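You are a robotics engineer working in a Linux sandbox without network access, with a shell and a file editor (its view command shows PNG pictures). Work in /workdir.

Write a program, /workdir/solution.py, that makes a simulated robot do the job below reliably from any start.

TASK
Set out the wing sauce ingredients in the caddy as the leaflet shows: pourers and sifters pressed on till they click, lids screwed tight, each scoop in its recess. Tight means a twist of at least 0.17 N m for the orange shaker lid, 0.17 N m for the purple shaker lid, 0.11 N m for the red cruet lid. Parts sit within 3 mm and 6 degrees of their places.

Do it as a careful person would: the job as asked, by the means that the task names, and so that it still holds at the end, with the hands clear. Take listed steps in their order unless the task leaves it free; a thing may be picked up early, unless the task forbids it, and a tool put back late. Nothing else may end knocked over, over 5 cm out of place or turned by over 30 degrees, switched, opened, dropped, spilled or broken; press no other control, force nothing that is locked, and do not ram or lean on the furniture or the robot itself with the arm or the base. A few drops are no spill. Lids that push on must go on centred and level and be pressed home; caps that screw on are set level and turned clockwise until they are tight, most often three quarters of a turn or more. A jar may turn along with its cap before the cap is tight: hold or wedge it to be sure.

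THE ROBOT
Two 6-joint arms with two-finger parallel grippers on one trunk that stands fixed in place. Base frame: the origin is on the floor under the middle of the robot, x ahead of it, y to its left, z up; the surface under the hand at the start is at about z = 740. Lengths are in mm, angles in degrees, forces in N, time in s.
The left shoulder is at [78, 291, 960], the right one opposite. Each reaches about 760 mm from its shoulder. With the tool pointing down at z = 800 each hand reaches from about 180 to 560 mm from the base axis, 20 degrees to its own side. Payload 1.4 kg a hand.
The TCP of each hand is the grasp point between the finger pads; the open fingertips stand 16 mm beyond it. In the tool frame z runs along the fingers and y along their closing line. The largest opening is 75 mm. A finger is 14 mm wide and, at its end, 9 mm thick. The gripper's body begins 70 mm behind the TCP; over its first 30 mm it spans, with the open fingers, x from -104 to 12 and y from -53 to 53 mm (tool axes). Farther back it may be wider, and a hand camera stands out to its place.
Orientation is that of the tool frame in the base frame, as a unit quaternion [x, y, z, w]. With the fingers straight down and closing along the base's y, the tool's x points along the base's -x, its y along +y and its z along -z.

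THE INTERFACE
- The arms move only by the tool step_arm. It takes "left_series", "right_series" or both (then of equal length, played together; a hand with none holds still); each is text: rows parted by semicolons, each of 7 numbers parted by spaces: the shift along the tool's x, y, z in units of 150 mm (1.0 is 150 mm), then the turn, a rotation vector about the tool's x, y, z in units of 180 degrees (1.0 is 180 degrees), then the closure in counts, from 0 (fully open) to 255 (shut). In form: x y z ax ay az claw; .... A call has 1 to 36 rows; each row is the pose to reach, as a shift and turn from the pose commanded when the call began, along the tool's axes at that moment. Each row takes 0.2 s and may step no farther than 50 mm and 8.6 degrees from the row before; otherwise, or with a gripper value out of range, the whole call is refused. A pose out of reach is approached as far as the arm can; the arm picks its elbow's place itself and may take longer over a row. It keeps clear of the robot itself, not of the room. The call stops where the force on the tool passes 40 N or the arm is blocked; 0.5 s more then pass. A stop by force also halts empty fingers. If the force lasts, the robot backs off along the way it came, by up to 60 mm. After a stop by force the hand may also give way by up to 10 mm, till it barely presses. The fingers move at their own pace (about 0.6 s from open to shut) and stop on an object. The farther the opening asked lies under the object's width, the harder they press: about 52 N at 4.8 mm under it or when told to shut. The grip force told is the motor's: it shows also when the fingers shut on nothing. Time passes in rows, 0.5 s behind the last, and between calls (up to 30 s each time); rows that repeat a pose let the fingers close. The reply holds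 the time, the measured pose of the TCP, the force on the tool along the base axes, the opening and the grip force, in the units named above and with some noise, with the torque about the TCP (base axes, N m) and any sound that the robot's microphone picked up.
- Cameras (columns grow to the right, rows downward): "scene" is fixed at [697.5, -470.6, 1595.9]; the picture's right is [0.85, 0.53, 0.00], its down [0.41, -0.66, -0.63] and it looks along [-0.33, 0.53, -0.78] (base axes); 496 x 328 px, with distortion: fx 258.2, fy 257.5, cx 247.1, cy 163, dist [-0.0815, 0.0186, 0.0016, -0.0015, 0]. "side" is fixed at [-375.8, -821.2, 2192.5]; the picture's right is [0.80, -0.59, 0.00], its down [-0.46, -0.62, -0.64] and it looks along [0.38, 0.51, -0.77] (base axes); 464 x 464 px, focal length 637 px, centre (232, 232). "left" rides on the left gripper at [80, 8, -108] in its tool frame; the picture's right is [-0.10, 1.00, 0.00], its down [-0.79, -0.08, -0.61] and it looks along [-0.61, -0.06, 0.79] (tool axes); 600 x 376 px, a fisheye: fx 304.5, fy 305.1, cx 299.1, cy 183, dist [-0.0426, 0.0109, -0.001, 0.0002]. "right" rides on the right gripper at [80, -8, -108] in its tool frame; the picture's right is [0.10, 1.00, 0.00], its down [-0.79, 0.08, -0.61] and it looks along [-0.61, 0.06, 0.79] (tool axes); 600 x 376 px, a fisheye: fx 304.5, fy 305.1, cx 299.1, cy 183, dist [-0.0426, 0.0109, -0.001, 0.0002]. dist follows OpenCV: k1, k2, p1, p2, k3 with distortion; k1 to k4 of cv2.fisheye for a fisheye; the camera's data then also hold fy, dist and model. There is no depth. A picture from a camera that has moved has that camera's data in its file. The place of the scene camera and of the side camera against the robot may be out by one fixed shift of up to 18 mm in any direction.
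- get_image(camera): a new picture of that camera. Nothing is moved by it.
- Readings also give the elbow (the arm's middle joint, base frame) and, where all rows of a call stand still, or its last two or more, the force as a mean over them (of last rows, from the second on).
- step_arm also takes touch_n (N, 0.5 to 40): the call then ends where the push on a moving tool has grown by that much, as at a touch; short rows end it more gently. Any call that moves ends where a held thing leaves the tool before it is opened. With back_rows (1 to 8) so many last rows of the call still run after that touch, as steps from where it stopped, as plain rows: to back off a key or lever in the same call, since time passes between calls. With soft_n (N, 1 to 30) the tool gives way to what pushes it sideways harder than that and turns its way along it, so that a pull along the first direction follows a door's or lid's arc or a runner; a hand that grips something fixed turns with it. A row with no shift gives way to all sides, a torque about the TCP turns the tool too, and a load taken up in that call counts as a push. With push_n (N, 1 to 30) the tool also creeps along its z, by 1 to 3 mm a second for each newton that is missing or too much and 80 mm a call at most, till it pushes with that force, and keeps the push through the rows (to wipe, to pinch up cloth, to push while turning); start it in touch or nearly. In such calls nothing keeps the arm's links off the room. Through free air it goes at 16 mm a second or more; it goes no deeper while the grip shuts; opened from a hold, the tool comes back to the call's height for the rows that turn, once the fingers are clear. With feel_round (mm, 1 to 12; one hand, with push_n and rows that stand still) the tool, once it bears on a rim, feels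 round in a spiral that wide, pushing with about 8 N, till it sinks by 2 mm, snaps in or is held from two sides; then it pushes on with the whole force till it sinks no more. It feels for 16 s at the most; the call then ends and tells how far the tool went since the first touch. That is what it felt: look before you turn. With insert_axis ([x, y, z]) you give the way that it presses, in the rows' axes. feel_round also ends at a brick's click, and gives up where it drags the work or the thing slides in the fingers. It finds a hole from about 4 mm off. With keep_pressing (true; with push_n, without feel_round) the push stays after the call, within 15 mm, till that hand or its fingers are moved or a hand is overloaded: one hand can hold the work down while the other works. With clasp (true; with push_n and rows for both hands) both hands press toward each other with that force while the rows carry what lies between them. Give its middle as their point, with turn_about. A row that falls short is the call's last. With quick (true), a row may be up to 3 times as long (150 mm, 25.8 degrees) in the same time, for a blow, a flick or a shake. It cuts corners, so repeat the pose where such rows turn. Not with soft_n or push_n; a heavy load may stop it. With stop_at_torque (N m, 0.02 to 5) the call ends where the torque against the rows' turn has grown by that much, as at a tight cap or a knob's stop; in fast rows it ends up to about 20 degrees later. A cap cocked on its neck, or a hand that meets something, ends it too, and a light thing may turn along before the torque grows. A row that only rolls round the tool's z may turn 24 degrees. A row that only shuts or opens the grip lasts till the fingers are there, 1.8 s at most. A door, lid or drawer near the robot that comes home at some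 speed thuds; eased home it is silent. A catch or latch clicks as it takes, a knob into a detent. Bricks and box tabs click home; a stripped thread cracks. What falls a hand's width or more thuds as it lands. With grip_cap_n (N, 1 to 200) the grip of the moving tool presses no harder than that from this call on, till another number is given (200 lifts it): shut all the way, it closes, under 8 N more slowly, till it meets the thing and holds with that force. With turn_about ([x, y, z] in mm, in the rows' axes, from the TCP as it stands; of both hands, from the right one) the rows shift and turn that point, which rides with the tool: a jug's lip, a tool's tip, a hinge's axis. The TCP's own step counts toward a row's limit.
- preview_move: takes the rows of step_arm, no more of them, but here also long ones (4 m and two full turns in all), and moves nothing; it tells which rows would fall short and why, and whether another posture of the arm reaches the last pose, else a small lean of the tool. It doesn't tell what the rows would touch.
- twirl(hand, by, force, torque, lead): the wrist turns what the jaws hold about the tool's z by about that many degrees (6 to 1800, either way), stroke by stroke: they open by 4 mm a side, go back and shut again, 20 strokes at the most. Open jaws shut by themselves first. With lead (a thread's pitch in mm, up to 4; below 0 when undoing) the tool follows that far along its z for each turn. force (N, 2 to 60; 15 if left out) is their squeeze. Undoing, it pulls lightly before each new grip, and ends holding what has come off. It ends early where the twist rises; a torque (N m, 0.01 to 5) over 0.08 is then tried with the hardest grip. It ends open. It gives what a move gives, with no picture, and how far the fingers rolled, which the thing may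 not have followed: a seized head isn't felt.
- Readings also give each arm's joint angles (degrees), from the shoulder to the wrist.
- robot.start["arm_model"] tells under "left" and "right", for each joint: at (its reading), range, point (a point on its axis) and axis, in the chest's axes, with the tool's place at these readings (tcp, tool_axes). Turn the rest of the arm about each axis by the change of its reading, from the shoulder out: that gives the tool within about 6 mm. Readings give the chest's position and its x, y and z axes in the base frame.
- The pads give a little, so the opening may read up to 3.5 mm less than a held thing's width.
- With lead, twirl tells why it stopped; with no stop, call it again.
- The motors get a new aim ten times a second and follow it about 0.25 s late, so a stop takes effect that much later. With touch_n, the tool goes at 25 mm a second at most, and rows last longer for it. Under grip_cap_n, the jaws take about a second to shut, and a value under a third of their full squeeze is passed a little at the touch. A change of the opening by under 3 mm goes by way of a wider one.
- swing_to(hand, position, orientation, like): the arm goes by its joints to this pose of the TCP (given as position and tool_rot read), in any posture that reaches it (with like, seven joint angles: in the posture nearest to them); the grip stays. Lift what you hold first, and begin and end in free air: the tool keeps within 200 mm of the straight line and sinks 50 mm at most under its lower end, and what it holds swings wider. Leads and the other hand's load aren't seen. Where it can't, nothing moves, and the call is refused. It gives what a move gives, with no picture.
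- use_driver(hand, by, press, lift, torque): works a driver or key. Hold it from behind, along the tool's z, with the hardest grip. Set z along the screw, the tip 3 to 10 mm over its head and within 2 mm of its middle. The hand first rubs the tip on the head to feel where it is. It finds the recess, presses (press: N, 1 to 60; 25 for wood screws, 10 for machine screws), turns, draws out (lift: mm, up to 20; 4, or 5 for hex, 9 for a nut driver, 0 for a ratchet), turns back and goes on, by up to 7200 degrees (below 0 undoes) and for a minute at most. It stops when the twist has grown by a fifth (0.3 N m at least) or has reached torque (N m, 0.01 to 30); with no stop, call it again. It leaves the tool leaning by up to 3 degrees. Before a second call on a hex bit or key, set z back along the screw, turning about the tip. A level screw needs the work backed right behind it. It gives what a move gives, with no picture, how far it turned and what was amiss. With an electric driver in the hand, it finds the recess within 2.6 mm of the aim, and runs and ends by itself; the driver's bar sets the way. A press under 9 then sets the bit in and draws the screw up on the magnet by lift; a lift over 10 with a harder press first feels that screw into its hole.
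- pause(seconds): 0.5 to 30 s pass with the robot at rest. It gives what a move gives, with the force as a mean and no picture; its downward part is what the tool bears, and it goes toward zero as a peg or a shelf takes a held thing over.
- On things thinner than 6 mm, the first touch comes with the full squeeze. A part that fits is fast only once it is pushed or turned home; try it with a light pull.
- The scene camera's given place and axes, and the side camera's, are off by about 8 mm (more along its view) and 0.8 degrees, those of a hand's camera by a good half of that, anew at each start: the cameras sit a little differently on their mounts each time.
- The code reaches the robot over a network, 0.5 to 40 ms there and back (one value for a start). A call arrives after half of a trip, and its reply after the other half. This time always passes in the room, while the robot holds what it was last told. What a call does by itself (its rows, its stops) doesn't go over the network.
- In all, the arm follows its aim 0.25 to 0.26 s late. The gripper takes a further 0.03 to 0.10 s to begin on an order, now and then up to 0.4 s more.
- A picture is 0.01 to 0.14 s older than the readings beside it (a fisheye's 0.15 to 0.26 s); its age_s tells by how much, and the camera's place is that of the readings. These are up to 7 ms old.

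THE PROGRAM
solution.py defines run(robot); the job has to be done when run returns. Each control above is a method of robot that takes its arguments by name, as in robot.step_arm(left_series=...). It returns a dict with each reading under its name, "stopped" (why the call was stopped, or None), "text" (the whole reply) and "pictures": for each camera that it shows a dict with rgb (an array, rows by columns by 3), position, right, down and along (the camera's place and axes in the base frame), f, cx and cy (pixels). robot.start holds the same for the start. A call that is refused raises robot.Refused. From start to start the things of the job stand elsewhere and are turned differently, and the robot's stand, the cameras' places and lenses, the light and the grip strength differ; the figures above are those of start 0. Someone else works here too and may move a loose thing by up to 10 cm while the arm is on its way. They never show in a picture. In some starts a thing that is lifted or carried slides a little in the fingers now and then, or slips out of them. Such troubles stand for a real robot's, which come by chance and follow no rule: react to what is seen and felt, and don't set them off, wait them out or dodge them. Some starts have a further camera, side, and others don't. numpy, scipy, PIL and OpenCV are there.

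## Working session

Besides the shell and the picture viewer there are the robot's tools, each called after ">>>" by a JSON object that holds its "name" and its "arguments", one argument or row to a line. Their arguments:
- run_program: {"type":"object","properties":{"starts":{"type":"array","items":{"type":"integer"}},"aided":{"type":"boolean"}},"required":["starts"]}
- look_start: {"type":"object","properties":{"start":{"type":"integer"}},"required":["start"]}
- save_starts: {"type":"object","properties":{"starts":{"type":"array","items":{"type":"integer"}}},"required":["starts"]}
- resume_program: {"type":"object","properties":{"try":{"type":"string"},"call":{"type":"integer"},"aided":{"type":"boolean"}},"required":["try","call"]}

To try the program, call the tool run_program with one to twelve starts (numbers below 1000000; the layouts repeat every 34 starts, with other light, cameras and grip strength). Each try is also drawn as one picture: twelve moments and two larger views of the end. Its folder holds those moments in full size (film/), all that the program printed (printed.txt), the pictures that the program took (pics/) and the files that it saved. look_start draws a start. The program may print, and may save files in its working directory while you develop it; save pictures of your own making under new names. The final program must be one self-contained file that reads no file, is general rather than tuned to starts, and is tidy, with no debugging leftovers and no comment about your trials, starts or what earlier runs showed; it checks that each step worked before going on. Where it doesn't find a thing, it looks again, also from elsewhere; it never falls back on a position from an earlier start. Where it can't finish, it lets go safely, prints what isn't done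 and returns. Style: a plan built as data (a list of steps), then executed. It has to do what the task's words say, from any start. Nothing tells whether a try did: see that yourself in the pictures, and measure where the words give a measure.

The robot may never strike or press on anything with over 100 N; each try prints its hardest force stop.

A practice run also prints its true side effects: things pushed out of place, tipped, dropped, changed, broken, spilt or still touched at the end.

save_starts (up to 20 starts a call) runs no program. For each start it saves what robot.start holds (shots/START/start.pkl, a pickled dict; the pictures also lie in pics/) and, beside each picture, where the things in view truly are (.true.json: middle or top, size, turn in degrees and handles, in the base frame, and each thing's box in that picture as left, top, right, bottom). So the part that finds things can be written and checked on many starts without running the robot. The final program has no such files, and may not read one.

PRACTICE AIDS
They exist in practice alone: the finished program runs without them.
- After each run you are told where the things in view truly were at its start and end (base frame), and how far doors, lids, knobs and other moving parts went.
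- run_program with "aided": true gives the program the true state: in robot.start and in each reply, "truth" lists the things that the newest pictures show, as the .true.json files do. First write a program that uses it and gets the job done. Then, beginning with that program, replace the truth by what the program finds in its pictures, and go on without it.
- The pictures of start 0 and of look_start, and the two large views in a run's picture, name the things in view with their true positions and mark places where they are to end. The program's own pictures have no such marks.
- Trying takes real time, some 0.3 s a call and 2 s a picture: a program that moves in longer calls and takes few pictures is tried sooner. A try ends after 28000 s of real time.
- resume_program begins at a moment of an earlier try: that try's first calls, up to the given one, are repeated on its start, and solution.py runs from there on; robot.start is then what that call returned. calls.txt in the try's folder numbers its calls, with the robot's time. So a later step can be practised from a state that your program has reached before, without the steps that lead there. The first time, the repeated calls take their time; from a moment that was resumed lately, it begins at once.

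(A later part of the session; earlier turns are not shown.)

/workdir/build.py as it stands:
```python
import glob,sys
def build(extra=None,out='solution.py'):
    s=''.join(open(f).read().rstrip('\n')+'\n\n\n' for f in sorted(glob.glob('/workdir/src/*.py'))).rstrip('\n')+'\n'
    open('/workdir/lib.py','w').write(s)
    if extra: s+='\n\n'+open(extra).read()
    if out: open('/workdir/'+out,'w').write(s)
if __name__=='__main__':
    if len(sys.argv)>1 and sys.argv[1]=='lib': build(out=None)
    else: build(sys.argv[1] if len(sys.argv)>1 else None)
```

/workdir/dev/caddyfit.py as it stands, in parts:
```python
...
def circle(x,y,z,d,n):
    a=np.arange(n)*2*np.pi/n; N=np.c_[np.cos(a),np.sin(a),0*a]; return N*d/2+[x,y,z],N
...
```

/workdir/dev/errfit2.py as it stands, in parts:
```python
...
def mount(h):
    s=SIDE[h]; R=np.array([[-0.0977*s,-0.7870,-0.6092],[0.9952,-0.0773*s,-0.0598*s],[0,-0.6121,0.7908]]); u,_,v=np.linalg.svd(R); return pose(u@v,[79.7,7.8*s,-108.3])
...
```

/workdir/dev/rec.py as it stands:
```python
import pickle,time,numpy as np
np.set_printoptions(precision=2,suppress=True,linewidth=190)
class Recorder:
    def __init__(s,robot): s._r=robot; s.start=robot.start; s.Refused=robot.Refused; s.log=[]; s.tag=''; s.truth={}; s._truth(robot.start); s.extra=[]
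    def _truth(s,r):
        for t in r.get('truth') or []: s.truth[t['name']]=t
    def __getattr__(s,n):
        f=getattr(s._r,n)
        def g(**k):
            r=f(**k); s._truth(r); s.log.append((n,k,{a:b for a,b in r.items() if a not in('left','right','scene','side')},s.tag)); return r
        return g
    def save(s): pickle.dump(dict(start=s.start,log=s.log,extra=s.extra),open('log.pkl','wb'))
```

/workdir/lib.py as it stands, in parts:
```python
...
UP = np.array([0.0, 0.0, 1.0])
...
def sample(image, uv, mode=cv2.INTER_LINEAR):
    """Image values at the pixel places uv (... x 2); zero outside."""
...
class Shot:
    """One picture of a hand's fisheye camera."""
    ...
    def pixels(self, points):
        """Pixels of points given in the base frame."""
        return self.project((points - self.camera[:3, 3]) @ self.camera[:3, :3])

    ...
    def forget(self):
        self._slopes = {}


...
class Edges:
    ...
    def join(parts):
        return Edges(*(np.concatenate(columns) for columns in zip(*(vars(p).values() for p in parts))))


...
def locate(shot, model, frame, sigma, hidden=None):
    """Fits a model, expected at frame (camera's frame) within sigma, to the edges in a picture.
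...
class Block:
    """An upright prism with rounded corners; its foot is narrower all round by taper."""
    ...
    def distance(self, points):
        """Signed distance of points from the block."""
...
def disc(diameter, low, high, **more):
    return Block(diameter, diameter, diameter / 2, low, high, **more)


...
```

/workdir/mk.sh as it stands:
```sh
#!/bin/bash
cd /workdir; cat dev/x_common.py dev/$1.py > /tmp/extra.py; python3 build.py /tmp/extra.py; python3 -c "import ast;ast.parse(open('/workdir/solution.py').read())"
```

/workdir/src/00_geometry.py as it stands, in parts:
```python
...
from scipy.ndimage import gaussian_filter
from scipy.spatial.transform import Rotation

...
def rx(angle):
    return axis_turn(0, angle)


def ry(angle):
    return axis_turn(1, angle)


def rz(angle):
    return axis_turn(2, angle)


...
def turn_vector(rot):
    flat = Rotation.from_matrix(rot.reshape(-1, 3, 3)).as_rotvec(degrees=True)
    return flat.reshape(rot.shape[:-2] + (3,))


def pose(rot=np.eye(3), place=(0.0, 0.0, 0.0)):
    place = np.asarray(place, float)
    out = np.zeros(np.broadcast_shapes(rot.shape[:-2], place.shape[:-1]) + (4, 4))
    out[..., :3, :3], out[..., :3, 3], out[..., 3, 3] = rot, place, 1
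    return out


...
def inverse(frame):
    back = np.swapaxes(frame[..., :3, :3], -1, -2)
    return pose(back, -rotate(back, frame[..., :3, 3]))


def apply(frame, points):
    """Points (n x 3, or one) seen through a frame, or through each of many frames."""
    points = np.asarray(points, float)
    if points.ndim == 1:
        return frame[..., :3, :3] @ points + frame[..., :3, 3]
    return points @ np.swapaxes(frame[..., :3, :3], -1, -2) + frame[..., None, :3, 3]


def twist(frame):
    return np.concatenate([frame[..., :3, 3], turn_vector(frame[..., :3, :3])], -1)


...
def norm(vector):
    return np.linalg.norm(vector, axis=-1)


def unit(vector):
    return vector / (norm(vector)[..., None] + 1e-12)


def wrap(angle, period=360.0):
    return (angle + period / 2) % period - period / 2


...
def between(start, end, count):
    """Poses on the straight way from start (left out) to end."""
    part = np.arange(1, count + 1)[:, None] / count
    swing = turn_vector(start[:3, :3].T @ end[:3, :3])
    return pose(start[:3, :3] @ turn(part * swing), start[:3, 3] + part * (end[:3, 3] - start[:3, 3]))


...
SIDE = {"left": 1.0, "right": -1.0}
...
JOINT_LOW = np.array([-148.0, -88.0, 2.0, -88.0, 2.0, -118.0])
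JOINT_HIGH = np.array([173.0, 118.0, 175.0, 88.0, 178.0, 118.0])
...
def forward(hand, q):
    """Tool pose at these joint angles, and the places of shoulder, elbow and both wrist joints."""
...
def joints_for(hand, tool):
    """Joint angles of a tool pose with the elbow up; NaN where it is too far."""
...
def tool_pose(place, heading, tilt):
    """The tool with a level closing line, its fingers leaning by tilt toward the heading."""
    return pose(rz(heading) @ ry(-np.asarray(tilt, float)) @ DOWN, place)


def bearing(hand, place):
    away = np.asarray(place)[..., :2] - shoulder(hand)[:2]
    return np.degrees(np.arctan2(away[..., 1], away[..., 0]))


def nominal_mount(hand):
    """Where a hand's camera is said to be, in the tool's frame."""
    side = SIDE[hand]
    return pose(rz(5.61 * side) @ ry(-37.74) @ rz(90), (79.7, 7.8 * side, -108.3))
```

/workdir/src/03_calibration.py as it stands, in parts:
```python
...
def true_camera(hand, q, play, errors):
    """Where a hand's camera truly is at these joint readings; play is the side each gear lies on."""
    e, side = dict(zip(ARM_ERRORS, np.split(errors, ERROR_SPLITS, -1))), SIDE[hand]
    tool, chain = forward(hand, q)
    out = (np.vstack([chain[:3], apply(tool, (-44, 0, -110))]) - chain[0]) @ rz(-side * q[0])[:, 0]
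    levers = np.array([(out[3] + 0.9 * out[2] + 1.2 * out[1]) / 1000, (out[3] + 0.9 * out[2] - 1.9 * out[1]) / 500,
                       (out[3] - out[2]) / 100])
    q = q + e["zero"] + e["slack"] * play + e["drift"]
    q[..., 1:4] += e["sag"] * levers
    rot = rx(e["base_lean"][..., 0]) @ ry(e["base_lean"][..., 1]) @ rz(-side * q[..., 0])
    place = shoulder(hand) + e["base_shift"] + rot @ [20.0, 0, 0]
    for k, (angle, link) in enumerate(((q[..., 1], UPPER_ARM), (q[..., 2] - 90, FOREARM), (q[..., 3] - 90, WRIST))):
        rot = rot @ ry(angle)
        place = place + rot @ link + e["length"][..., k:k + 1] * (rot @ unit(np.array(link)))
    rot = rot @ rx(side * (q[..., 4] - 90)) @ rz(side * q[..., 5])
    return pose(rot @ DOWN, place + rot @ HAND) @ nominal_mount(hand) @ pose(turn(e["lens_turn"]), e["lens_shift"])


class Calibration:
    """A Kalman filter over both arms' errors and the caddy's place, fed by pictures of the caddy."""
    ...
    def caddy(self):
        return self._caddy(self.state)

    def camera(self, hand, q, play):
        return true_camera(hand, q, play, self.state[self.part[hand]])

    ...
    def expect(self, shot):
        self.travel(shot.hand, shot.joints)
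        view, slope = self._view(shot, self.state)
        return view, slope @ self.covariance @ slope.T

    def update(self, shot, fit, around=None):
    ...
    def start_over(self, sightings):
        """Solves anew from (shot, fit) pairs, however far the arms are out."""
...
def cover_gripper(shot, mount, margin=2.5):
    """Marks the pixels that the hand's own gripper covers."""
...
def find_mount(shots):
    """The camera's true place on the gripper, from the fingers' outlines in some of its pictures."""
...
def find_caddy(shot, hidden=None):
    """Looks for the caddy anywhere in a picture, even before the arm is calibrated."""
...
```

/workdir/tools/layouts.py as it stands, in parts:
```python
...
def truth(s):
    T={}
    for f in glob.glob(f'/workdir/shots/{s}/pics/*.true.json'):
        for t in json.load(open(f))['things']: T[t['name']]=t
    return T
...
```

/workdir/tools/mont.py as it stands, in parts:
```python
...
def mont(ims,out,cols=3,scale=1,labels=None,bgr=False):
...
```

```bash
cd /workdir
python3 - <<'E'
s=open('/workdir/src/03_calibration.py').read()
old=s[s.index("    tool, chain = forward(hand, q)\n"):s.index("    rot = rx(e[\"base_lean\"]")]
new='''    tool, chain = forward(hand, q)
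    elbow, wrist, gripper = (norm((place - chain[..., 0, :])[..., :2])
                             for place in (chain[..., 1, :], chain[..., 2, :], apply(tool, (-44, 0, -110))))
    elbow = elbow * np.sign(q[..., 1])
    levers = np.stack([(gripper + 0.9 * wrist + 1.2 * elbow) / 1000, (gripper + 0.9 * wrist - 1.9 * elbow) / 500,
                       (gripper - wrist) / 100], -1)
    q = q + e["zero"] + e["slack"] * play + e["drift"]
    q[..., 1:4] += e["sag"] * levers
'''
s=s.replace(old,new)
open('/workdir/src/03_calibration.py','w').write(s)
E
cat > src/04_arm.py <<'E'
# ---------------------------------------------------------------------------- arms

CALL_ROWS = 36
STIFFNESS = np.radians([80.0, 80.0, 80.0, 10.0, 10.0, 10.0])


class Arm:
    """Moves one arm. Poses are true ones: the calibration turns them into readings and back."""

    def __init__(self, robot, hand, calibration):
        self.robot, self.hand, self.calibration = robot, hand, calibration
        self.closure, self.play, self.joints, self.heard = 0, np.zeros(6), None, ""
        self.read(robot.start)
        self.command = self.joints
        self.bias = np.zeros(6)

    def read(self, reply):
        hand = self.hand
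        reading = pose(Rotation.from_quat(reply[hand + "_tool_rot"]).as_matrix(), reply[hand + "_position"])
        self.opening, self.squeeze = reply[hand + "_width"], reply[hand + "_grasp_force"]
        self.force = np.array(reply.get(hand + "_mean force", reply[hand + "_contact_force"]), float)
        self.moment = np.array(reply[hand + "_moment"], float)
        self.heard += " ".join(str(value) for key, value in reply.items() if "sound" in key or "heard" in key)
        self.pass_through(joints_for(hand, reading))

    def pass_through(self, joints):
        """Keeps track of the side of its play on which each gear lies."""
        if self.joints is not None:
            self.play = np.clip(self.play + (joints - self.joints) / 0.25, -1, 1)
        self.joints = joints

    @property
    def tool(self):
        return self.calibration.tool(self.hand, self.joints, self.play)

    def joints_at(self, tools):
        """What the motors read when the tool is truly at these poses."""
        wanted = joints = joints_for(self.hand, tools)
        for _ in range(4):
            play = np.clip(self.play + (joints - self.joints) / 0.25, -1, 1)
            joints = joints + np.nan_to_num(wanted - joints_for(self.hand, self.calibration.tool(self.hand, joints, play)))
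        return joints

    def jacobian(self):
        tools = forward(self.hand, self.joints + np.vstack([np.zeros(6), 1e-3 * np.eye(6)]))[0]
        turns = np.radians(turn_vector(tools[1:, :3, :3] @ tools[0, :3, :3].T))
        return np.hstack([(tools[1:, :3, 3] - tools[0, :3, 3]) / 1000, turns]).T / np.radians(1e-3)

    def lead_for(self, force, point, torque=(0, 0, 0)):
        """How far the commands must lead the joints for the tool to push so at a point."""
        moment = np.cross((point - self.tool[:3, 3]) / 1000, force) + torque
        return self.jacobian().T @ np.r_[force, moment] / STIFFNESS

    def send(self, rows, **options):
        """Runs through rows of joint commands; tells whether all of them were run."""
        rows = np.clip(rows, JOINT_LOW, JOINT_HIGH)
        for first in range(0, len(rows), CALL_ROWS):
            part = rows[first:first + CALL_ROWS]
            steps = twist(inverse(forward(self.hand, self.command)[0]) @ forward(self.hand, part)[0])
            series = "; ".join(" ".join(f"{v:.6f}" for v in step / np.repeat([150, 180], 3)) + f" {self.closure}"
                               for step in steps)
            self.reply = reply = self.robot.step_arm(**{self.hand + "_series": series}, **options)
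            whole = not reply["stopped"] and not any(key.startswith(self.hand + " hand out") for key in reply)
            for joints in part[:-1] if whole else ():
                if norm(joints - part[-1]) > 1.5:
                    self.pass_through(joints - self.bias)
            self.read(reply)
            self.command = part[-1] if whole else self.joints + self.bias
            if not whole:
                return False
        return True

    def pace(self, rows, speed):
        """Rows along a way of joint commands: at most speed mm a second, eased at both ends."""
        rows = np.vstack([self.command, rows])
        tools = forward(self.hand, rows)[0]
        steps = twist(inverse(tools[:-1]) @ tools[1:])
        turning = min(7.5, 1.5 + speed / 25)
        lengths = np.max([norm(steps[:, :3]) / (0.2 * speed), norm(steps[:, 3:]) / turning,
                          np.abs(np.diff(rows, axis=0)).max(1) / 10], 0)
        way = np.r_[0, np.cumsum(lengths + 1e-6)]
        count = int(np.ceil(way[-1] + min(2, way[-1])))
        shares = np.minimum(np.minimum(np.arange(1, count + 1), np.arange(count, 0, -1)), 3)
        marks = way[-1] * np.cumsum(shares) / shares.sum()
        return np.stack([np.interp(marks, way, column) for column in rows.T], -1)

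    def follow(self, tools, speed=200.0, rest=0, **options):
        rows = self.pace(self.joints_at(tools) + self.bias, speed)
        return self.send(np.vstack([rows] + [rows[-1]] * rest), **options)

    def slide(self, tool, speed=100.0, rest=0, **options):
        """Straight to a pose."""
        return self.follow(between(self.tool, tool, 12)[1:], speed, rest, **options)

    def hold(self, rows=2, **options):
        return self.send(np.tile(self.command, (rows, 1)), **options)

    def settle(self, tool, within=0.7, tries=6):
        """Creeps up on a pose against sag and friction; gives the distance that is left."""
        for attempt in range(tries + 1):
            miss = twist(inverse(self.tool) @ tool)
            left = np.hypot(norm(miss[:3]), 0.8 * norm(miss[3:]))
            if left < within or attempt == tries:
                break
            self.send(self.pace([self.command + self.joints_at(tool) - self.joints], 60))
        self.bias = self.command - self.joints
        return left

    def open_to(self, width, rows=3):
        self.closure = int(np.clip(round(255 * (1 - width / 75)), 0, 255))
        self.hold(rows)

    def look(self):
        shot = Shot(self.robot.get_image(camera=self.hand)["pictures"][self.hand], self.hand, self.opening)
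        self.pass_through(shot.joints)
        shot.play = self.play
        cover_gripper(shot, self.calibration.mount[self.hand])
        return shot
E
cat > src/05_planning.py <<'E'
# ---------------------------------------------------------------------------- planning

# The hand as balls (x, y, z, radius) in the tool's frame; a finger's y counts from its pad.
FINGER_BALLS = np.array([[2.5, 4.5, 11.3, 4.5], [-2.5, 4.5, 11.3, 4.5], [2.5, 4.5, 3, 4.5], [-11, 4.5, 0, 4.5],
                         [2.5, 5, -7, 5], [-9, 5, -9, 5], [-20, 5, -11, 5], [0, 6, -20, 7], [-14, 6, -21, 7],
                         [-28, 6, -23, 7], [-2, 8, -34, 9], [-20, 8, -35, 9], [-37, 8, -37, 9], [-4, 12, -53, 12],
                         [-26, 12, -53, 12], [-48, 12, -53, 12], [-66, 12, -60, 12]])
BODY_BALLS = np.array([[x, y, -79, 15] for x in (-2, -30, -60, -90) for y in (-40, -13, 13, 40)]
                      + [[-44, 0, z, 31] for z in (-115, -150, -180)] + [[x, 0, -122, 11] for x in (15, 35, 55)]
                      + [[87, 0, -118, 24]])
ROBOT_BLOCKS = (Block(400, 910, 0, 0, 864, x=-43), disc(90, 0, 1700), disc(124, 0, 1030, x=60, y=300),
                disc(124, 0, 1030, x=60, y=-300))
PLAN_LOW, PLAN_HIGH = JOINT_LOW + [8, 8, 26, 7, 10, 8], JOINT_HIGH - [8, 8, 17, 7, 10, 8]


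def hand_balls(opening):
    finger = FINGER_BALLS + [0, opening / 2, 0, 0]
    return np.vstack([finger, finger * [1, -1, 1, 1], BODY_BALLS])


def block_balls(blocks, frame):
    """Balls that fill out a thing's blocks."""
    balls = []
    for block in blocks:
        radius = min(block.width, block.depth, block.high - block.low) / 2
        spans = (block.width, block.depth, block.high - block.low)
        ticks = [np.linspace(-1, 1, 1 + int(np.ceil((span - 2 * radius) / 16))) * (span / 2 - radius) for span in spans]
        places = np.stack(np.meshgrid(*ticks), -1).reshape(-1, 3) + [block.x, block.y, (block.low + block.high) / 2]
        balls.append(np.c_[apply(frame, places), np.full(len(places), radius)])
    return np.vstack(balls)


def reach_margin(hand, tools):
    """Degrees between the joints and their limits; negative where a pose is out of reach."""
    q = joints_for(hand, tools)
    return np.nan_to_num(np.minimum(q - PLAN_LOW, PLAN_HIGH - q).min(-1), nan=-99.0)


def clearance(hand, tools, balls, obstacles, far=40.0):
    """For each pose, the least distance from the arm to the obstacles, (frame, block) each."""
    shape, tools = tools.shape[:-2], tools.reshape(-1, 4, 4)
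    q = np.nan_to_num(joints_for(hand, tools))
    elbow, wrist, cuff = np.moveaxis(forward(hand, q)[1][:, 1:], 1, 0)
    motor = cuff + 62 * (rz(-SIDE[hand] * q[:, 0]) @ ry(q[:, 1:4].sum(1) - 180))[:, :, 0]
    limbs = np.stack([motor, wrist, 0.7 * wrist + 0.3 * elbow, 0.4 * wrist + 0.6 * elbow], 1)
    places = np.concatenate([apply(tools, balls[:, :3]), limbs], 1)
    radii, least = np.r_[balls[:, 3], 40, 40, 36, 36], np.full(len(tools), far)
    lowest = (places[..., 2] - radii).min(1)
    for frame, block in obstacles:
        back = inverse(frame)
        near = block.distance(apply(back, tools[:, :3, 3])) < 330
        if frame[2, 2] > 0.99:
            near &= lowest < frame[2, 3] + block.high + far
        if near.any():
            least[near] = np.minimum(least[near], (block.distance(apply(back, places[near])) - radii).min(1))
    return least.reshape(shape)


def stance_of(hand, tool):
    """A tool pose as place, heading (from the arm's own bearing) and tilt."""
    heading = np.degrees(np.arctan2(-tool[0, 1], tool[1, 1]))
    tilt = np.degrees(np.arctan2(tool[:3, 2] @ rz(heading)[:, 0], -tool[2, 2]))
    return np.r_[tool[:3, 3], wrap(heading - bearing(hand, tool[:3, 3])), tilt]


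def tools_of(hand, stances):
    return tool_pose(stances[..., :3], stances[..., 3] + bearing(hand, stances[..., :3]), stances[..., 4])


def route(hand, start, goal, balls, obstacles, keep_tilt, margin=15.0):
    """Tool poses on a free way between two poses, by a roadmap over the table; None without one."""
    ends, rng = np.array([stance_of(hand, start), stance_of(hand, goal)]), np.random.default_rng(0)
    lifted = [end + [0, 0, rise, 0, 0] for end in ends for rise in (25, 50, 85, 120, 160)]
    part = rng.uniform(0, 1, (260, 1))
    spread = np.array([90, 90, 60, 35, 0 if keep_tilt else 18]) * rng.uniform(0.2, 1.3, (260, 1))
    loose = ends[0] + part * (ends[1] - ends[0]) + [0, 0, 50, 0, 0] + spread * rng.standard_normal((260, 5))
    nodes = np.vstack([ends, lifted, loose])
    scale = np.array([1, 1, 0.6, 1.5, 2.0])
    at_ends = clearance(hand, tools_of(hand, ends), balls, obstacles)
    reach_at_ends = np.minimum(reach_margin(hand, tools_of(hand, ends)).min() - 1, 0)

    def free(stances):
        from_ends = norm((stances[:, None] - ends) * [1, 1, 0.3, 1.5, 2.0])
        needed = np.minimum(margin, (at_ends - 1 + 0.2 * from_ends).min(1))
        tools = tools_of(hand, stances)
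        return (reach_margin(hand, tools) > reach_at_ends) & (clearance(hand, tools, balls, obstacles) > needed)

    def leg(first, second):
        return np.linspace(nodes[first], nodes[second], 2 + int(norm((nodes[first] - nodes[second]) * scale) / 8))

    nodes = nodes[free(nodes) | (np.arange(len(nodes)) < 2)][:90]
    costs, checked = norm((nodes[:, None] - nodes) * scale) + 25, set()
    for _ in range(300):
        lengths, before = dijkstra(costs, indices=1, return_predecessors=True)
        if not np.isfinite(lengths[0]):
            break
        way = [0]
        while way[-1] != 1:
            way.append(before[way[-1]])
        legs = list(zip(way, way[1:]))
        blocked = next((pair for pair in legs if pair not in checked and not free(leg(*pair)).all()), None)
        if blocked is None:
            return tools_of(hand, np.vstack([leg(*pair)[1:] for pair in legs]))
        checked.update(legs[:legs.index(blocked)])
        costs[blocked] = costs[blocked[::-1]] = np.inf
    return None
E
sed -i 's/^from scipy.spatial.transform/from scipy.sparse.csgraph import dijkstra\nfrom scipy.spatial.transform/' src/00_geometry.py
cat > dev/x_common.py <<'E'
import sys; sys.path.insert(0,'/workdir/dev')
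from rec import Recorder
def aim(h,at,dist,heading=None,tilt=0,off=20):
    heading=bearing(h,at) if heading is None else heading
    T=tool_pose([0,0,0],heading,tilt); v=np.array([80,8*SIDE[h],-108])+dist*np.array([-np.sin(np.radians(off)),0,np.cos(np.radians(off))])
    T[:3,3]=np.array(at)-T[:3,:3]@v; return T
def park(h): return tool_pose([60+250*np.cos(1.1),SIDE[h]*(300+250*np.sin(1.1)),1000],SIDE[h]*63,0)
BASIC=[(pose(),b) for b in ROBOT_BLOCKS]
def go(a,T,obs,rest=2,balls=None,speed=200):
    W=route(a.hand,a.tool,T,hand_balls(a.opening) if balls is None else balls,obs,balls is not None)
    if W is None: print('no route',T[:3,3]); return False
    ok=a.follow(W,speed,rest)
    if not ok: print('CUT',a.reply['stopped'],[v for k,v in a.reply.items() if 'out of' in k])
    return ok
def keep(robot,tag,S,cal,**more):
    S.forget(); robot.extra.append((tag,S.hand,S.rgb.astype(np.uint8),S.focal,S.centre,S.dist,S.joints,S.play,S.opening,cal.camera(S.hand,S.joints,S.play),more))
def calibrate(robot,arms,cal,N=7,hands=SIDE):
    rng=np.random.default_rng(1); sight=[]; c=np.array([420,110,750.]); obs=BASIC+[(pose(),Block(2000,3000,0,0,890,x=1100)),(pose(),Block(400,500,0,0,1060,x=820,y=100))]
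    for h in hands:
        a=arms[h]; o=[x for x in SIDE if x!=h][0]; go(arms[o],park(o),obs,0); n=0; shots=[]
        while n<N:
            at=c+[rng.uniform(-50,50),rng.uniform(-60,60),0]
            P=aim(h,at,rng.uniform(260,380),bearing(h,at)+rng.uniform(-1,1)*(80 if n%2 else 30),rng.uniform(-20,35),rng.uniform(12,25))
            if reach_margin(h,P)<0 or clearance(h,P,hand_balls(75),obs)<20: continue
            if not go(a,P,obs,3): continue
            S=a.look(); n+=1; shots.append(S); keep(robot,'cal',S,cal)
            if n>3:
                V,cov=cal.expect(S); f=locate(S,caddy_edges,V,cov+np.diag([.5,.5,.5,.1,.1,.1])**2)
                if f.support>0.6: sight.append((S,f)); cal.update(S,f)
                if f.support<0.7 or f.surprise>3: print('cal',h,n,f.support,f.surprise)
            else:
                f=find_caddy(S)
                if f: sight.append((S,f)); cal.start_over(sight); c=cal.caddy[:3,3]+[0,0,10]
                else: print('no caddy',h,n)
        cal.mount[h]=find_mount(shots); print('mount',twist(cal.mount[h]@inverse(nominal_mount(h))))
    cal.start_over(sight); print('caddy',cal.state[-3:]); robot.extra.append(('state',cal.state.copy(),dict(cal.mount))); return sight
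def true_frames(robot,cal):
    c=robot.truth['bamboo caddy']; G=cal.caddy@inverse(pose(rz(c['yaw']),[*c['centre'][:2],740]))
    return {n:G@pose(rz(t['yaw']),[*t['centre'][:2],t['foot_top_z'][0]]) for n,t in robot.truth.items()}
def true_obstacles(robot,cal,skip=()):
    F=true_frames(robot,cal)
    return BASIC+[(pose(),Block(2000,3000,0,0,744,x=1100)),(pose(),Block(400,400,0,0,1060,x=840,y=cal.caddy[1,3]))]+[(F[n],Block(*t['size'][:2],min(t['size'][:2])/2*('scoop' not in n and 'caddy' not in n),0,t['size'][2])) for n,t in robot.truth.items() if n not in skip]
E
cat > dev/x4.py <<'E'
def run(robot):
    robot=Recorder(robot); cal=Calibration(); arms={h:Arm(robot,h,cal) for h in SIDE}
    try:
        calibrate(robot,arms,cal,6,['right','left']); F=true_frames(robot,cal); obs=true_obstacles(robot,cal); rng=np.random.default_rng(0)
        high=obs+[(pose(),Block(2000,3000,0,0,880,x=1100))]
        for h,spots in (('left',[(300,330,5),(300,600,5),(560,650,25),(600,400,25),(560,130,20)]),('right',[(260,50,0),(280,-180,0),(280,-400,0),(580,-350,25),(600,-100,25)])):
            a=arms[h]
            for x,y,tl in spots:
                P=aim(h,[x,y,750],390,None,tl,15)
                for k in range(12):
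                    if reach_margin(h,P)>0 and clearance(h,P,hand_balls(75),high)>15: break
                    tl+=-3 if x<400 else 3; P=aim(h,[x,y,750],390-3*k,None,tl,15)
                if go(a,P,high,3): keep(robot,'survey',a.look(),cal)
            for n,t in robot.truth.items():
                if ('cruet' in n or n.endswith('shaker'))!=(h=='left') or 'caddy' in n: continue
                at=F[n][:3,3]+[0,0,t['size'][2]*0.55]
                for want in (5,25,55):
                    D=(215 if t['size'][2]>50 else 170)
                    C=np.array([aim(h,at,d,bearing(h,at)+dh,tl,off) for d in (D,D+30,D+70) for dh in range(-80,81,20) for tl in range(-20,71,5) for off in (15,25)])
                    good=(reach_margin(h,C)>0); C=C[good]; C=C[clearance(h,C,hand_balls(75),obs)>22]
                    if not len(C): continue
                    eye=apply(C,[80,0,-108])-at; ang=np.degrees(np.arccos(unit(eye)[:,2])); P=C[np.argmin(abs(ang-want)+0.12*norm(eye)+rng.uniform(0,4,len(C)))]
                    if go(a,P,obs,3): keep(robot,n,a.look(),cal,frame=F[n])
            go(a,park(h),obs,0)
        robot.extra.append(('frames',F))
    finally: robot.save()
E
./mk.sh x4
```

```text
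(no output)
```

>>> {"name": "run_program", "arguments": {
  "starts": [30],
  "aided": true
}}

```text
start 30: the program crashed; ended at 58 s after 28 calls; force stops 0; side effects: none; picture: runs/011_start30/film.png
truly, at the start (base frame, mm): bamboo caddy middle [350.0, 110.0, 757.0], turned -90.0 degrees; soy cruet middle [310.0, 427.0, 805.0], turned 2.0 degrees; vinegar cruet middle [448.0, 448.0, 807.0], turned -27.0 degrees; ginger shaker middle [197.0, 116.0, 784.0], turned -164.0 degrees; garlic shaker middle [431.0, 583.0, 787.0], turned -32.0 degrees; maple cruet middle [510.0, 145.0, 804.0], turned -91.0 degrees; half tablespoon scoop middle [287.0, -123.0, 752.0], turned -90.0 degrees; half teaspoon scoop middle [299.0, -343.0, 751.0], turned 155.0 degrees; teaspoon scoop middle [286.0, -177.0, 752.0], turned -90.0 degrees; tablespoon scoop middle [311.0, -243.0, 754.0], turned 79.0 degrees; blue pourer middle [546.0, -132.0, 754.0], turned 128.0 degrees; beige pourer middle [373.0, -353.0, 754.0], turned -128.0 degrees; yellow sifter middle [512.0, -6.0, 745.0], turned 175.0 degrees; orange shaker lid middle [470.0, -217.0, 754.0], turned -90.0 degrees; white sifter middle [449.0, -355.0, 745.0], turned 56.0 degrees; purple shaker lid middle [553.0, -244.0, 750.0], turned -145.0 degrees
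truly, at the end (base frame, mm): bamboo caddy middle [350.0, 110.0, 757.0], turned -90.0 degrees; soy cruet middle [310.0, 427.0, 805.0], turned 2.0 degrees; vinegar cruet middle [448.0, 448.0, 807.0], turned -27.0 degrees; ginger shaker middle [197.0, 116.0, 784.0], turned -164.0 degrees; garlic shaker middle [431.0, 583.0, 787.0], turned -32.0 degrees; maple cruet middle [510.0, 145.0, 804.0], turned -91.0 degrees; half tablespoon scoop middle [287.0, -123.0, 752.0], turned -90.0 degrees; half teaspoon scoop middle [299.0, -343.0, 751.0], turned 155.0 degrees; teaspoon scoop middle [286.0, -177.0, 752.0], turned -90.0 degrees; tablespoon scoop middle [311.0, -243.0, 754.0], turned 79.0 degrees; blue pourer middle [546.0, -132.0, 754.0], turned 128.0 degrees; beige pourer middle [373.0, -353.0, 754.0], turned -128.0 degrees; yellow sifter middle [512.0, -6.0, 745.0], turned 175.0 degrees; orange shaker lid middle [470.0, -217.0, 754.0], turned -90.0 degrees; white sifter middle [449.0, -355.0, 745.0], turned 56.0 degrees; purple shaker lid middle [553.0, -244.0, 750.0], turned -145.0 degrees
mount [ 1.01  1.91  0.82 -0.07 -0.38  0.11]
mount [-0.16 -0.95  0.17 -0.21  0.21 -0.07]
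caddy [350.72 101.73 -92.16]
  r = _umath_linalg.det(a, signature=signature)
Traceback (most recent call last):
  File "solution.py", line 1017, in run
    if go(a,P,high,3): keep(robot,'survey',a.look(),cal)
       ~~^^^^^^^^^^^^
  File "solution.py", line 974, in go
    ok=a.follow(W,speed,rest)
  File "solution.py", line 822, in follow
    rows = self.pace(self.joints_at(tools) + self.bias, speed)
  File "solution.py", line 811, in pace
    steps = twist(inverse(tools[:-1]) @ tools[1:])
  File "solution.py", line 87, in twist
    return np.concatenate([frame[..., :3, 3], turn_vector(frame[..., :3, :3])], -1)
                                              ~~~~~~~~~~~^^^^^^^^^^^^^^^^^^^^
  File "solution.py", line 54, in turn_vector
    flat = Rotation.from_matrix(rot.reshape(-1, 3, 3)).as_rotvec(degrees=True)
           ~~~~~~~~~~~~~~~~~~~~^^^^^^^^^^^^^^^^^^^^^^^
  File "scipy/spatial/transform/_rotation.pyx", line 1159, in scipy.spatial.transform._rotation.Rotation.from_matrix
numpy.linalg.LinAlgError: SVD did not converge
```

```bash
cd /workdir && python3 - <<'E'
s=open('src/05_planning.py').read()
s=s.replace("""    ends, rng = np.array([stance_of(hand, start)""","""    if reach_margin(hand, goal) < -4:
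        return None
    ends, rng = np.array([stance_of(hand, start)""")
s=s.replace("reach_at_ends = np.minimum(reach_margin(hand, tools_of(hand, ends)).min() - 1, 0)","reach_at_ends = np.clip(reach_margin(hand, tools_of(hand, ends)).min() - 1, -20, 0)")
open('src/05_planning.py','w').write(s)
s=open('dev/x4.py').read()
a=s.index("                P=aim(h,[x,y,750],390"); b=s.index("                if go(a,P,high,3)")
s=s[:a]+"""                at=np.array([x,y,750.]); C=np.array([aim(h,at,d,None,t,off) for d in range(300,460,20) for t in range(-20,51,5) for off in (12,18,24)])
                C=C[reach_margin(h,C)>0]; C=C[clearance(h,C,hand_balls(75),high)>15]; eye=apply(C,[80,0,-108])-at
                P=C[np.argmin(np.degrees(np.arccos(unit(eye)[:,2]))+0.2*abs(norm(eye)-370))]; print(stance_of(h,P))
"""+s[b:]
open('dev/x4.py','w').write(s)
E
./mk.sh x4
```

```text
(no output)
```

>>> {"name": "run_program", "arguments": {
  "starts": [30],
  "aided": true
}}

```text
start 30: the program ran to its end; ended at 284 s after 138 calls; force stops 0; side effects: none; picture: runs/012_start30/film.png
truly, at the start (base frame, mm): bamboo caddy middle [350.0, 110.0, 757.0], turned -90.0 degrees; soy cruet middle [310.0, 427.0, 805.0], turned 2.0 degrees; vinegar cruet middle [448.0, 448.0, 807.0], turned -27.0 degrees; ginger shaker middle [197.0, 116.0, 784.0], turned -164.0 degrees; garlic shaker middle [431.0, 583.0, 787.0], turned -32.0 degrees; maple cruet middle [510.0, 145.0, 804.0], turned -91.0 degrees; half tablespoon scoop middle [287.0, -123.0, 752.0], turned -90.0 degrees; half teaspoon scoop middle [299.0, -343.0, 751.0], turned 155.0 degrees; teaspoon scoop middle [286.0, -177.0, 752.0], turned -90.0 degrees; tablespoon scoop middle [311.0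, -243.0, 754.0], turned 79.0 degrees; blue pourer middle [546.0, -132.0, 754.0], turned 128.0 degrees; beige pourer middle [373.0, -353.0, 754.0], turned -128.0 degrees; yellow sifter middle [512.0, -6.0, 745.0], turned 175.0 degrees; orange shaker lid middle [470.0, -217.0, 754.0], turned -90.0 degrees; white sifter middle [449.0, -355.0, 745.0], turned 56.0 degrees; purple shaker lid middle [553.0, -244.0, 750.0], turned -145.0 degrees
truly, at the end (base frame, mm): bamboo caddy middle [350.0, 110.0, 757.0], turned -90.0 degrees; soy cruet middle [310.0, 427.0, 805.0], turned 2.0 degrees; vinegar cruet middle [448.0, 448.0, 807.0], turned -27.0 degrees; ginger shaker middle [197.0, 116.0, 784.0], turned -164.0 degrees; garlic shaker middle [431.0, 583.0, 787.0], turned -32.0 degrees; maple cruet middle [510.0, 145.0, 804.0], turned -91.0 degrees; half tablespoon scoop middle [287.0, -123.0, 752.0], turned -90.0 degrees; half teaspoon scoop middle [299.0, -343.0, 751.0], turned 155.0 degrees; teaspoon scoop middle [286.0, -177.0, 752.0], turned -90.0 degrees; tablespoon scoop middle [311.0, -243.0, 754.0], turned 79.0 degrees; blue pourer middle [546.0, -132.0, 754.0], turned 128.0 degrees; beige pourer middle [373.0, -353.0, 754.0], turned -128.0 degrees; yellow sifter middle [512.0, -6.0, 745.0], turned 175.0 degrees; orange shaker lid middle [470.0, -217.0, 754.0], turned -90.0 degrees; white sifter middle [449.0, -355.0, 745.0], turned 56.0 degrees; purple shaker lid middle [553.0, -244.0, 750.0], turned -145.0 degrees
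mount [ 1.01  1.91  0.81 -0.07 -0.39  0.1 ]
mount [-0.16 -0.94  0.2  -0.2   0.21 -0.05]
caddy [350.9  101.77 -92.16]
[349.48 328.12 949.55   1.58 -10.  ]
[299.81 586.96 974.53   1.23   5.  ]
[483.89 586.96 973.44   0.9   25.  ]
[524.11 377.81 981.17   0.97  20.  ]
[510.91 138.24 969.33   0.96  15.  ]
[247.94  45.03 974.53  -1.17   5.  ]
[ 301.49 -159.16  972.9    -1.64   -5.  ]
[ 327.79 -412.94  949.55   -1.58  -10.  ]
[ 522.82 -336.47  987.15   -0.99   15.  ]
[ 523.46 -119.82  981.17   -0.92   20.  ]
```

```bash
cd /workdir && cat > dev/d.py <<'E'
import sys,pickle,time,glob; sys.path[:0]=['/workdir','/workdir/tools','/workdir/dev']
from lib import *; from mont import mont
np.set_printoptions(precision=2,suppress=True,linewidth=170)
def mkshot(e,mount=None):
    tag,h,rgb,f,c,d,q,play,w,C,more=e
    S=Shot(dict(rgb=rgb,f=f[0],fy=f[1],cx=c[0],cy=c[1],dist=d,right=C[:3,0],down=C[:3,1],along=C[:3,2],position=C[:3,3]),h,w)
    S.joints,S.play,S.tag,S.more=q,play,tag,more
    cover_gripper(S,mount[h] if mount else nominal_mount(h)); return S
def load(run):
    L=pickle.load(open(glob.glob(f'/workdir/runs/{run:03d}_*/log.pkl')[0],'rb')); cal=Calibration(); F=None
    for e in L['extra']:
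        if e[0]=='state': cal.state,cal.mount=e[1],e[2]
        if e[0]=='frames': F=e[1]
    shots=[mkshot(e,cal.mount) for e in L['extra'] if len(e)==11]
    for S in shots:
        if S.tag=='cal': S.camera=cal.camera(S.hand,S.joints,S.play)
    return shots,cal,F
def gam(rgb,g=0.75): return (255*(np.clip(rgb,0,255)/255)**g).astype(np.uint8)
def crop(S,at,half=45,k=4,edges=None,frame=None,g=0.75):
    """pinhole view toward `at`, upright, +-half mm, k px/mm"""
    eye=S.camera[:3,3]; z=unit(at-eye); x=unit(np.cross(z,UP)+1e-6); y=np.cross(z,x); t=(np.arange(int(2*half*k))+.5)/k-half
    im=gam(sample(S.rgb,S.pixels(at+t[None,:,None]*x+t[:,None,None]*y),cv2.INTER_CUBIC),g)
    if edges is not None:
        P=apply(frame,edges.places)-eye; P=P/(P@z)[:,None]*norm(at-eye)
        for u,v in zip(P@x,P@y): cv2.circle(im,(int((u+half)*k),int((v+half)*k)),1,(0,255,0),-1)
    return im
E
python3 - <<'E'
import sys; sys.path.insert(0,'dev')
from d import *
shots,cal,F=load(12)
names=[n for n in F if 'cruet' in n or n.endswith('shaker')]
ims=[[crop(S,F[n][:3,3]+[0,0,62 if 'cruet' in n else 45],75,2.4) for S in shots if S.tag==n] for n in names]
mont([ims[j][i] for i in range(3) for j in range(5)],'view/a.png',5)
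E
```

```text
(no output)
```

View /workdir/view/a.png

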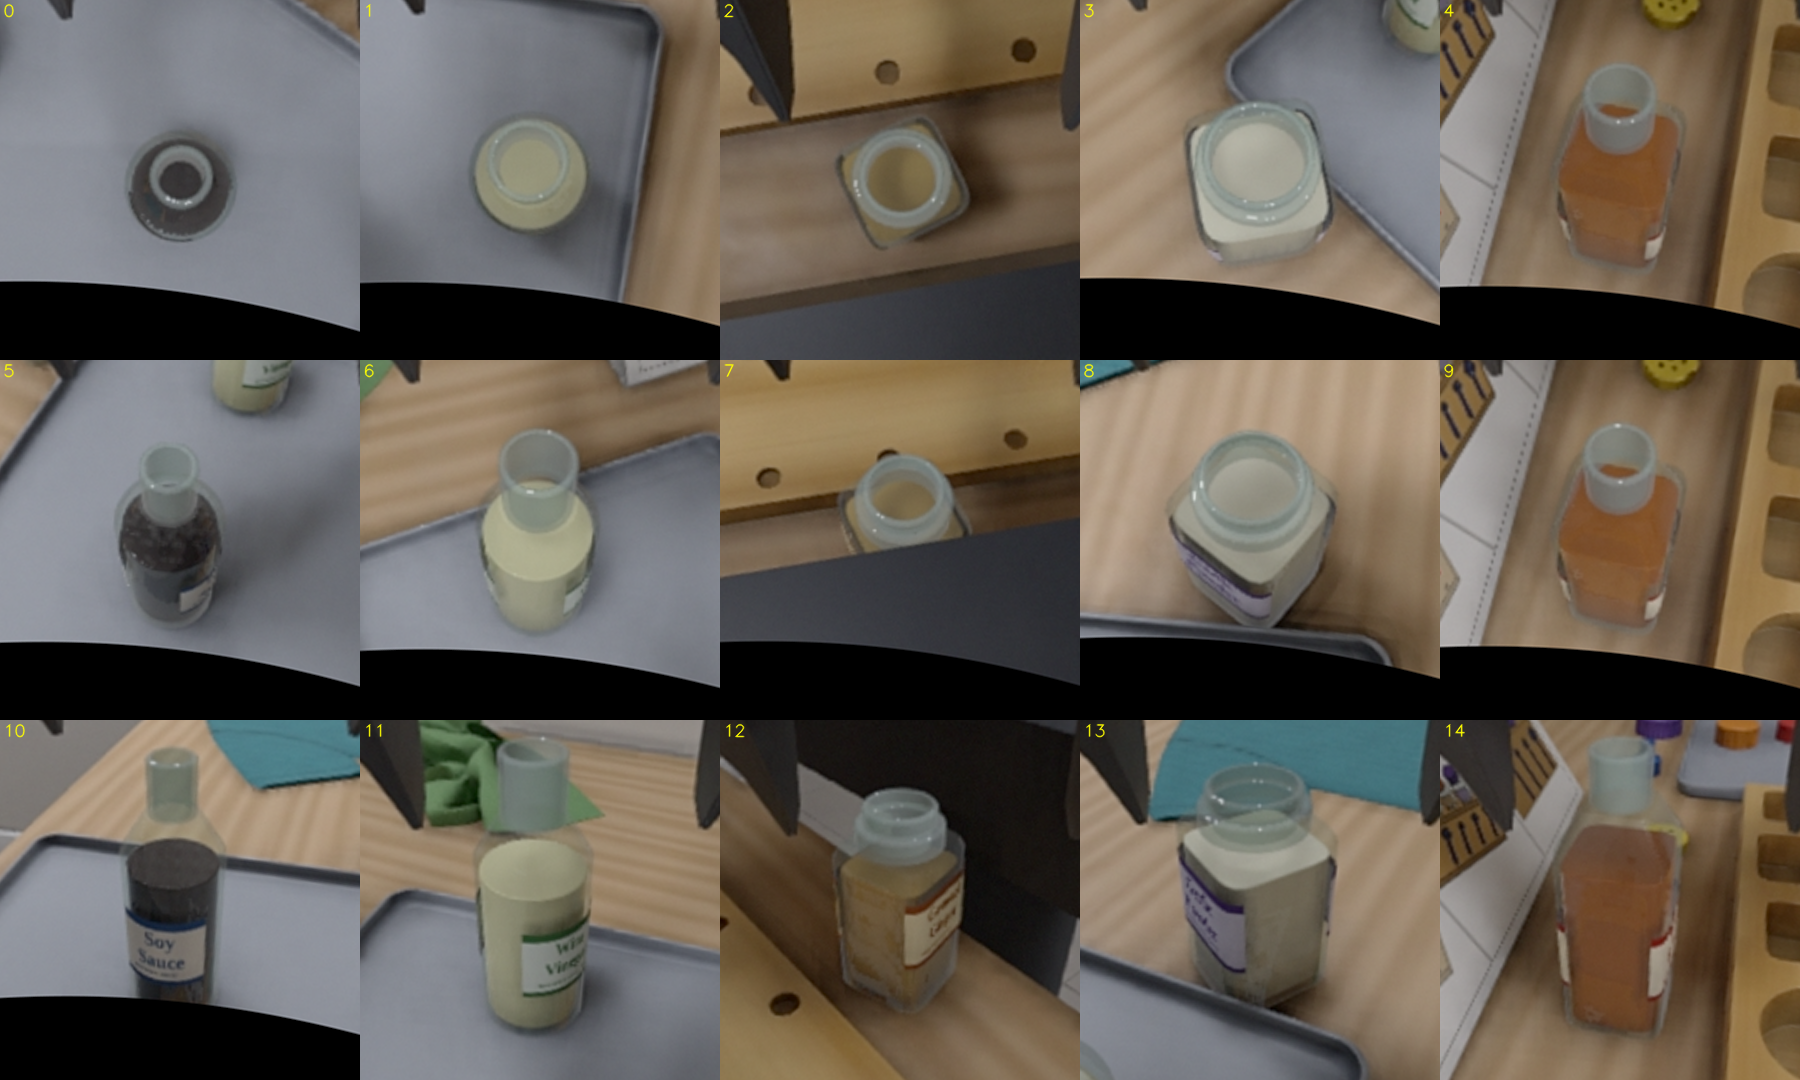

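```bash
cd /workdir && python3 - <<'E'
import sys; sys.path.insert(0,'dev')
from d import *
shots,cal,F=load(12)
names=[n for n in F if 'pourer' in n or 'sifter' in n or 'lid' in n]
ims=[[crop(S,F[n][:3,3]+[0,0,10],37.5,4) for S in shots if S.tag==n] for n in names]
mont([ims[j][i] for i in range(3) for j in range(6)],'view/a.png',6)
names=[n for n in F if 'scoop' in n]
ims=[[crop(S,F[n][:3,3]+[0,0,8],70,3) for S in shots if S.tag==n] for n in names]
mont([ims[j][i] for i in range(3) for j in range(4)],'view/b.png',4)
E
```

```text
(no output)
```

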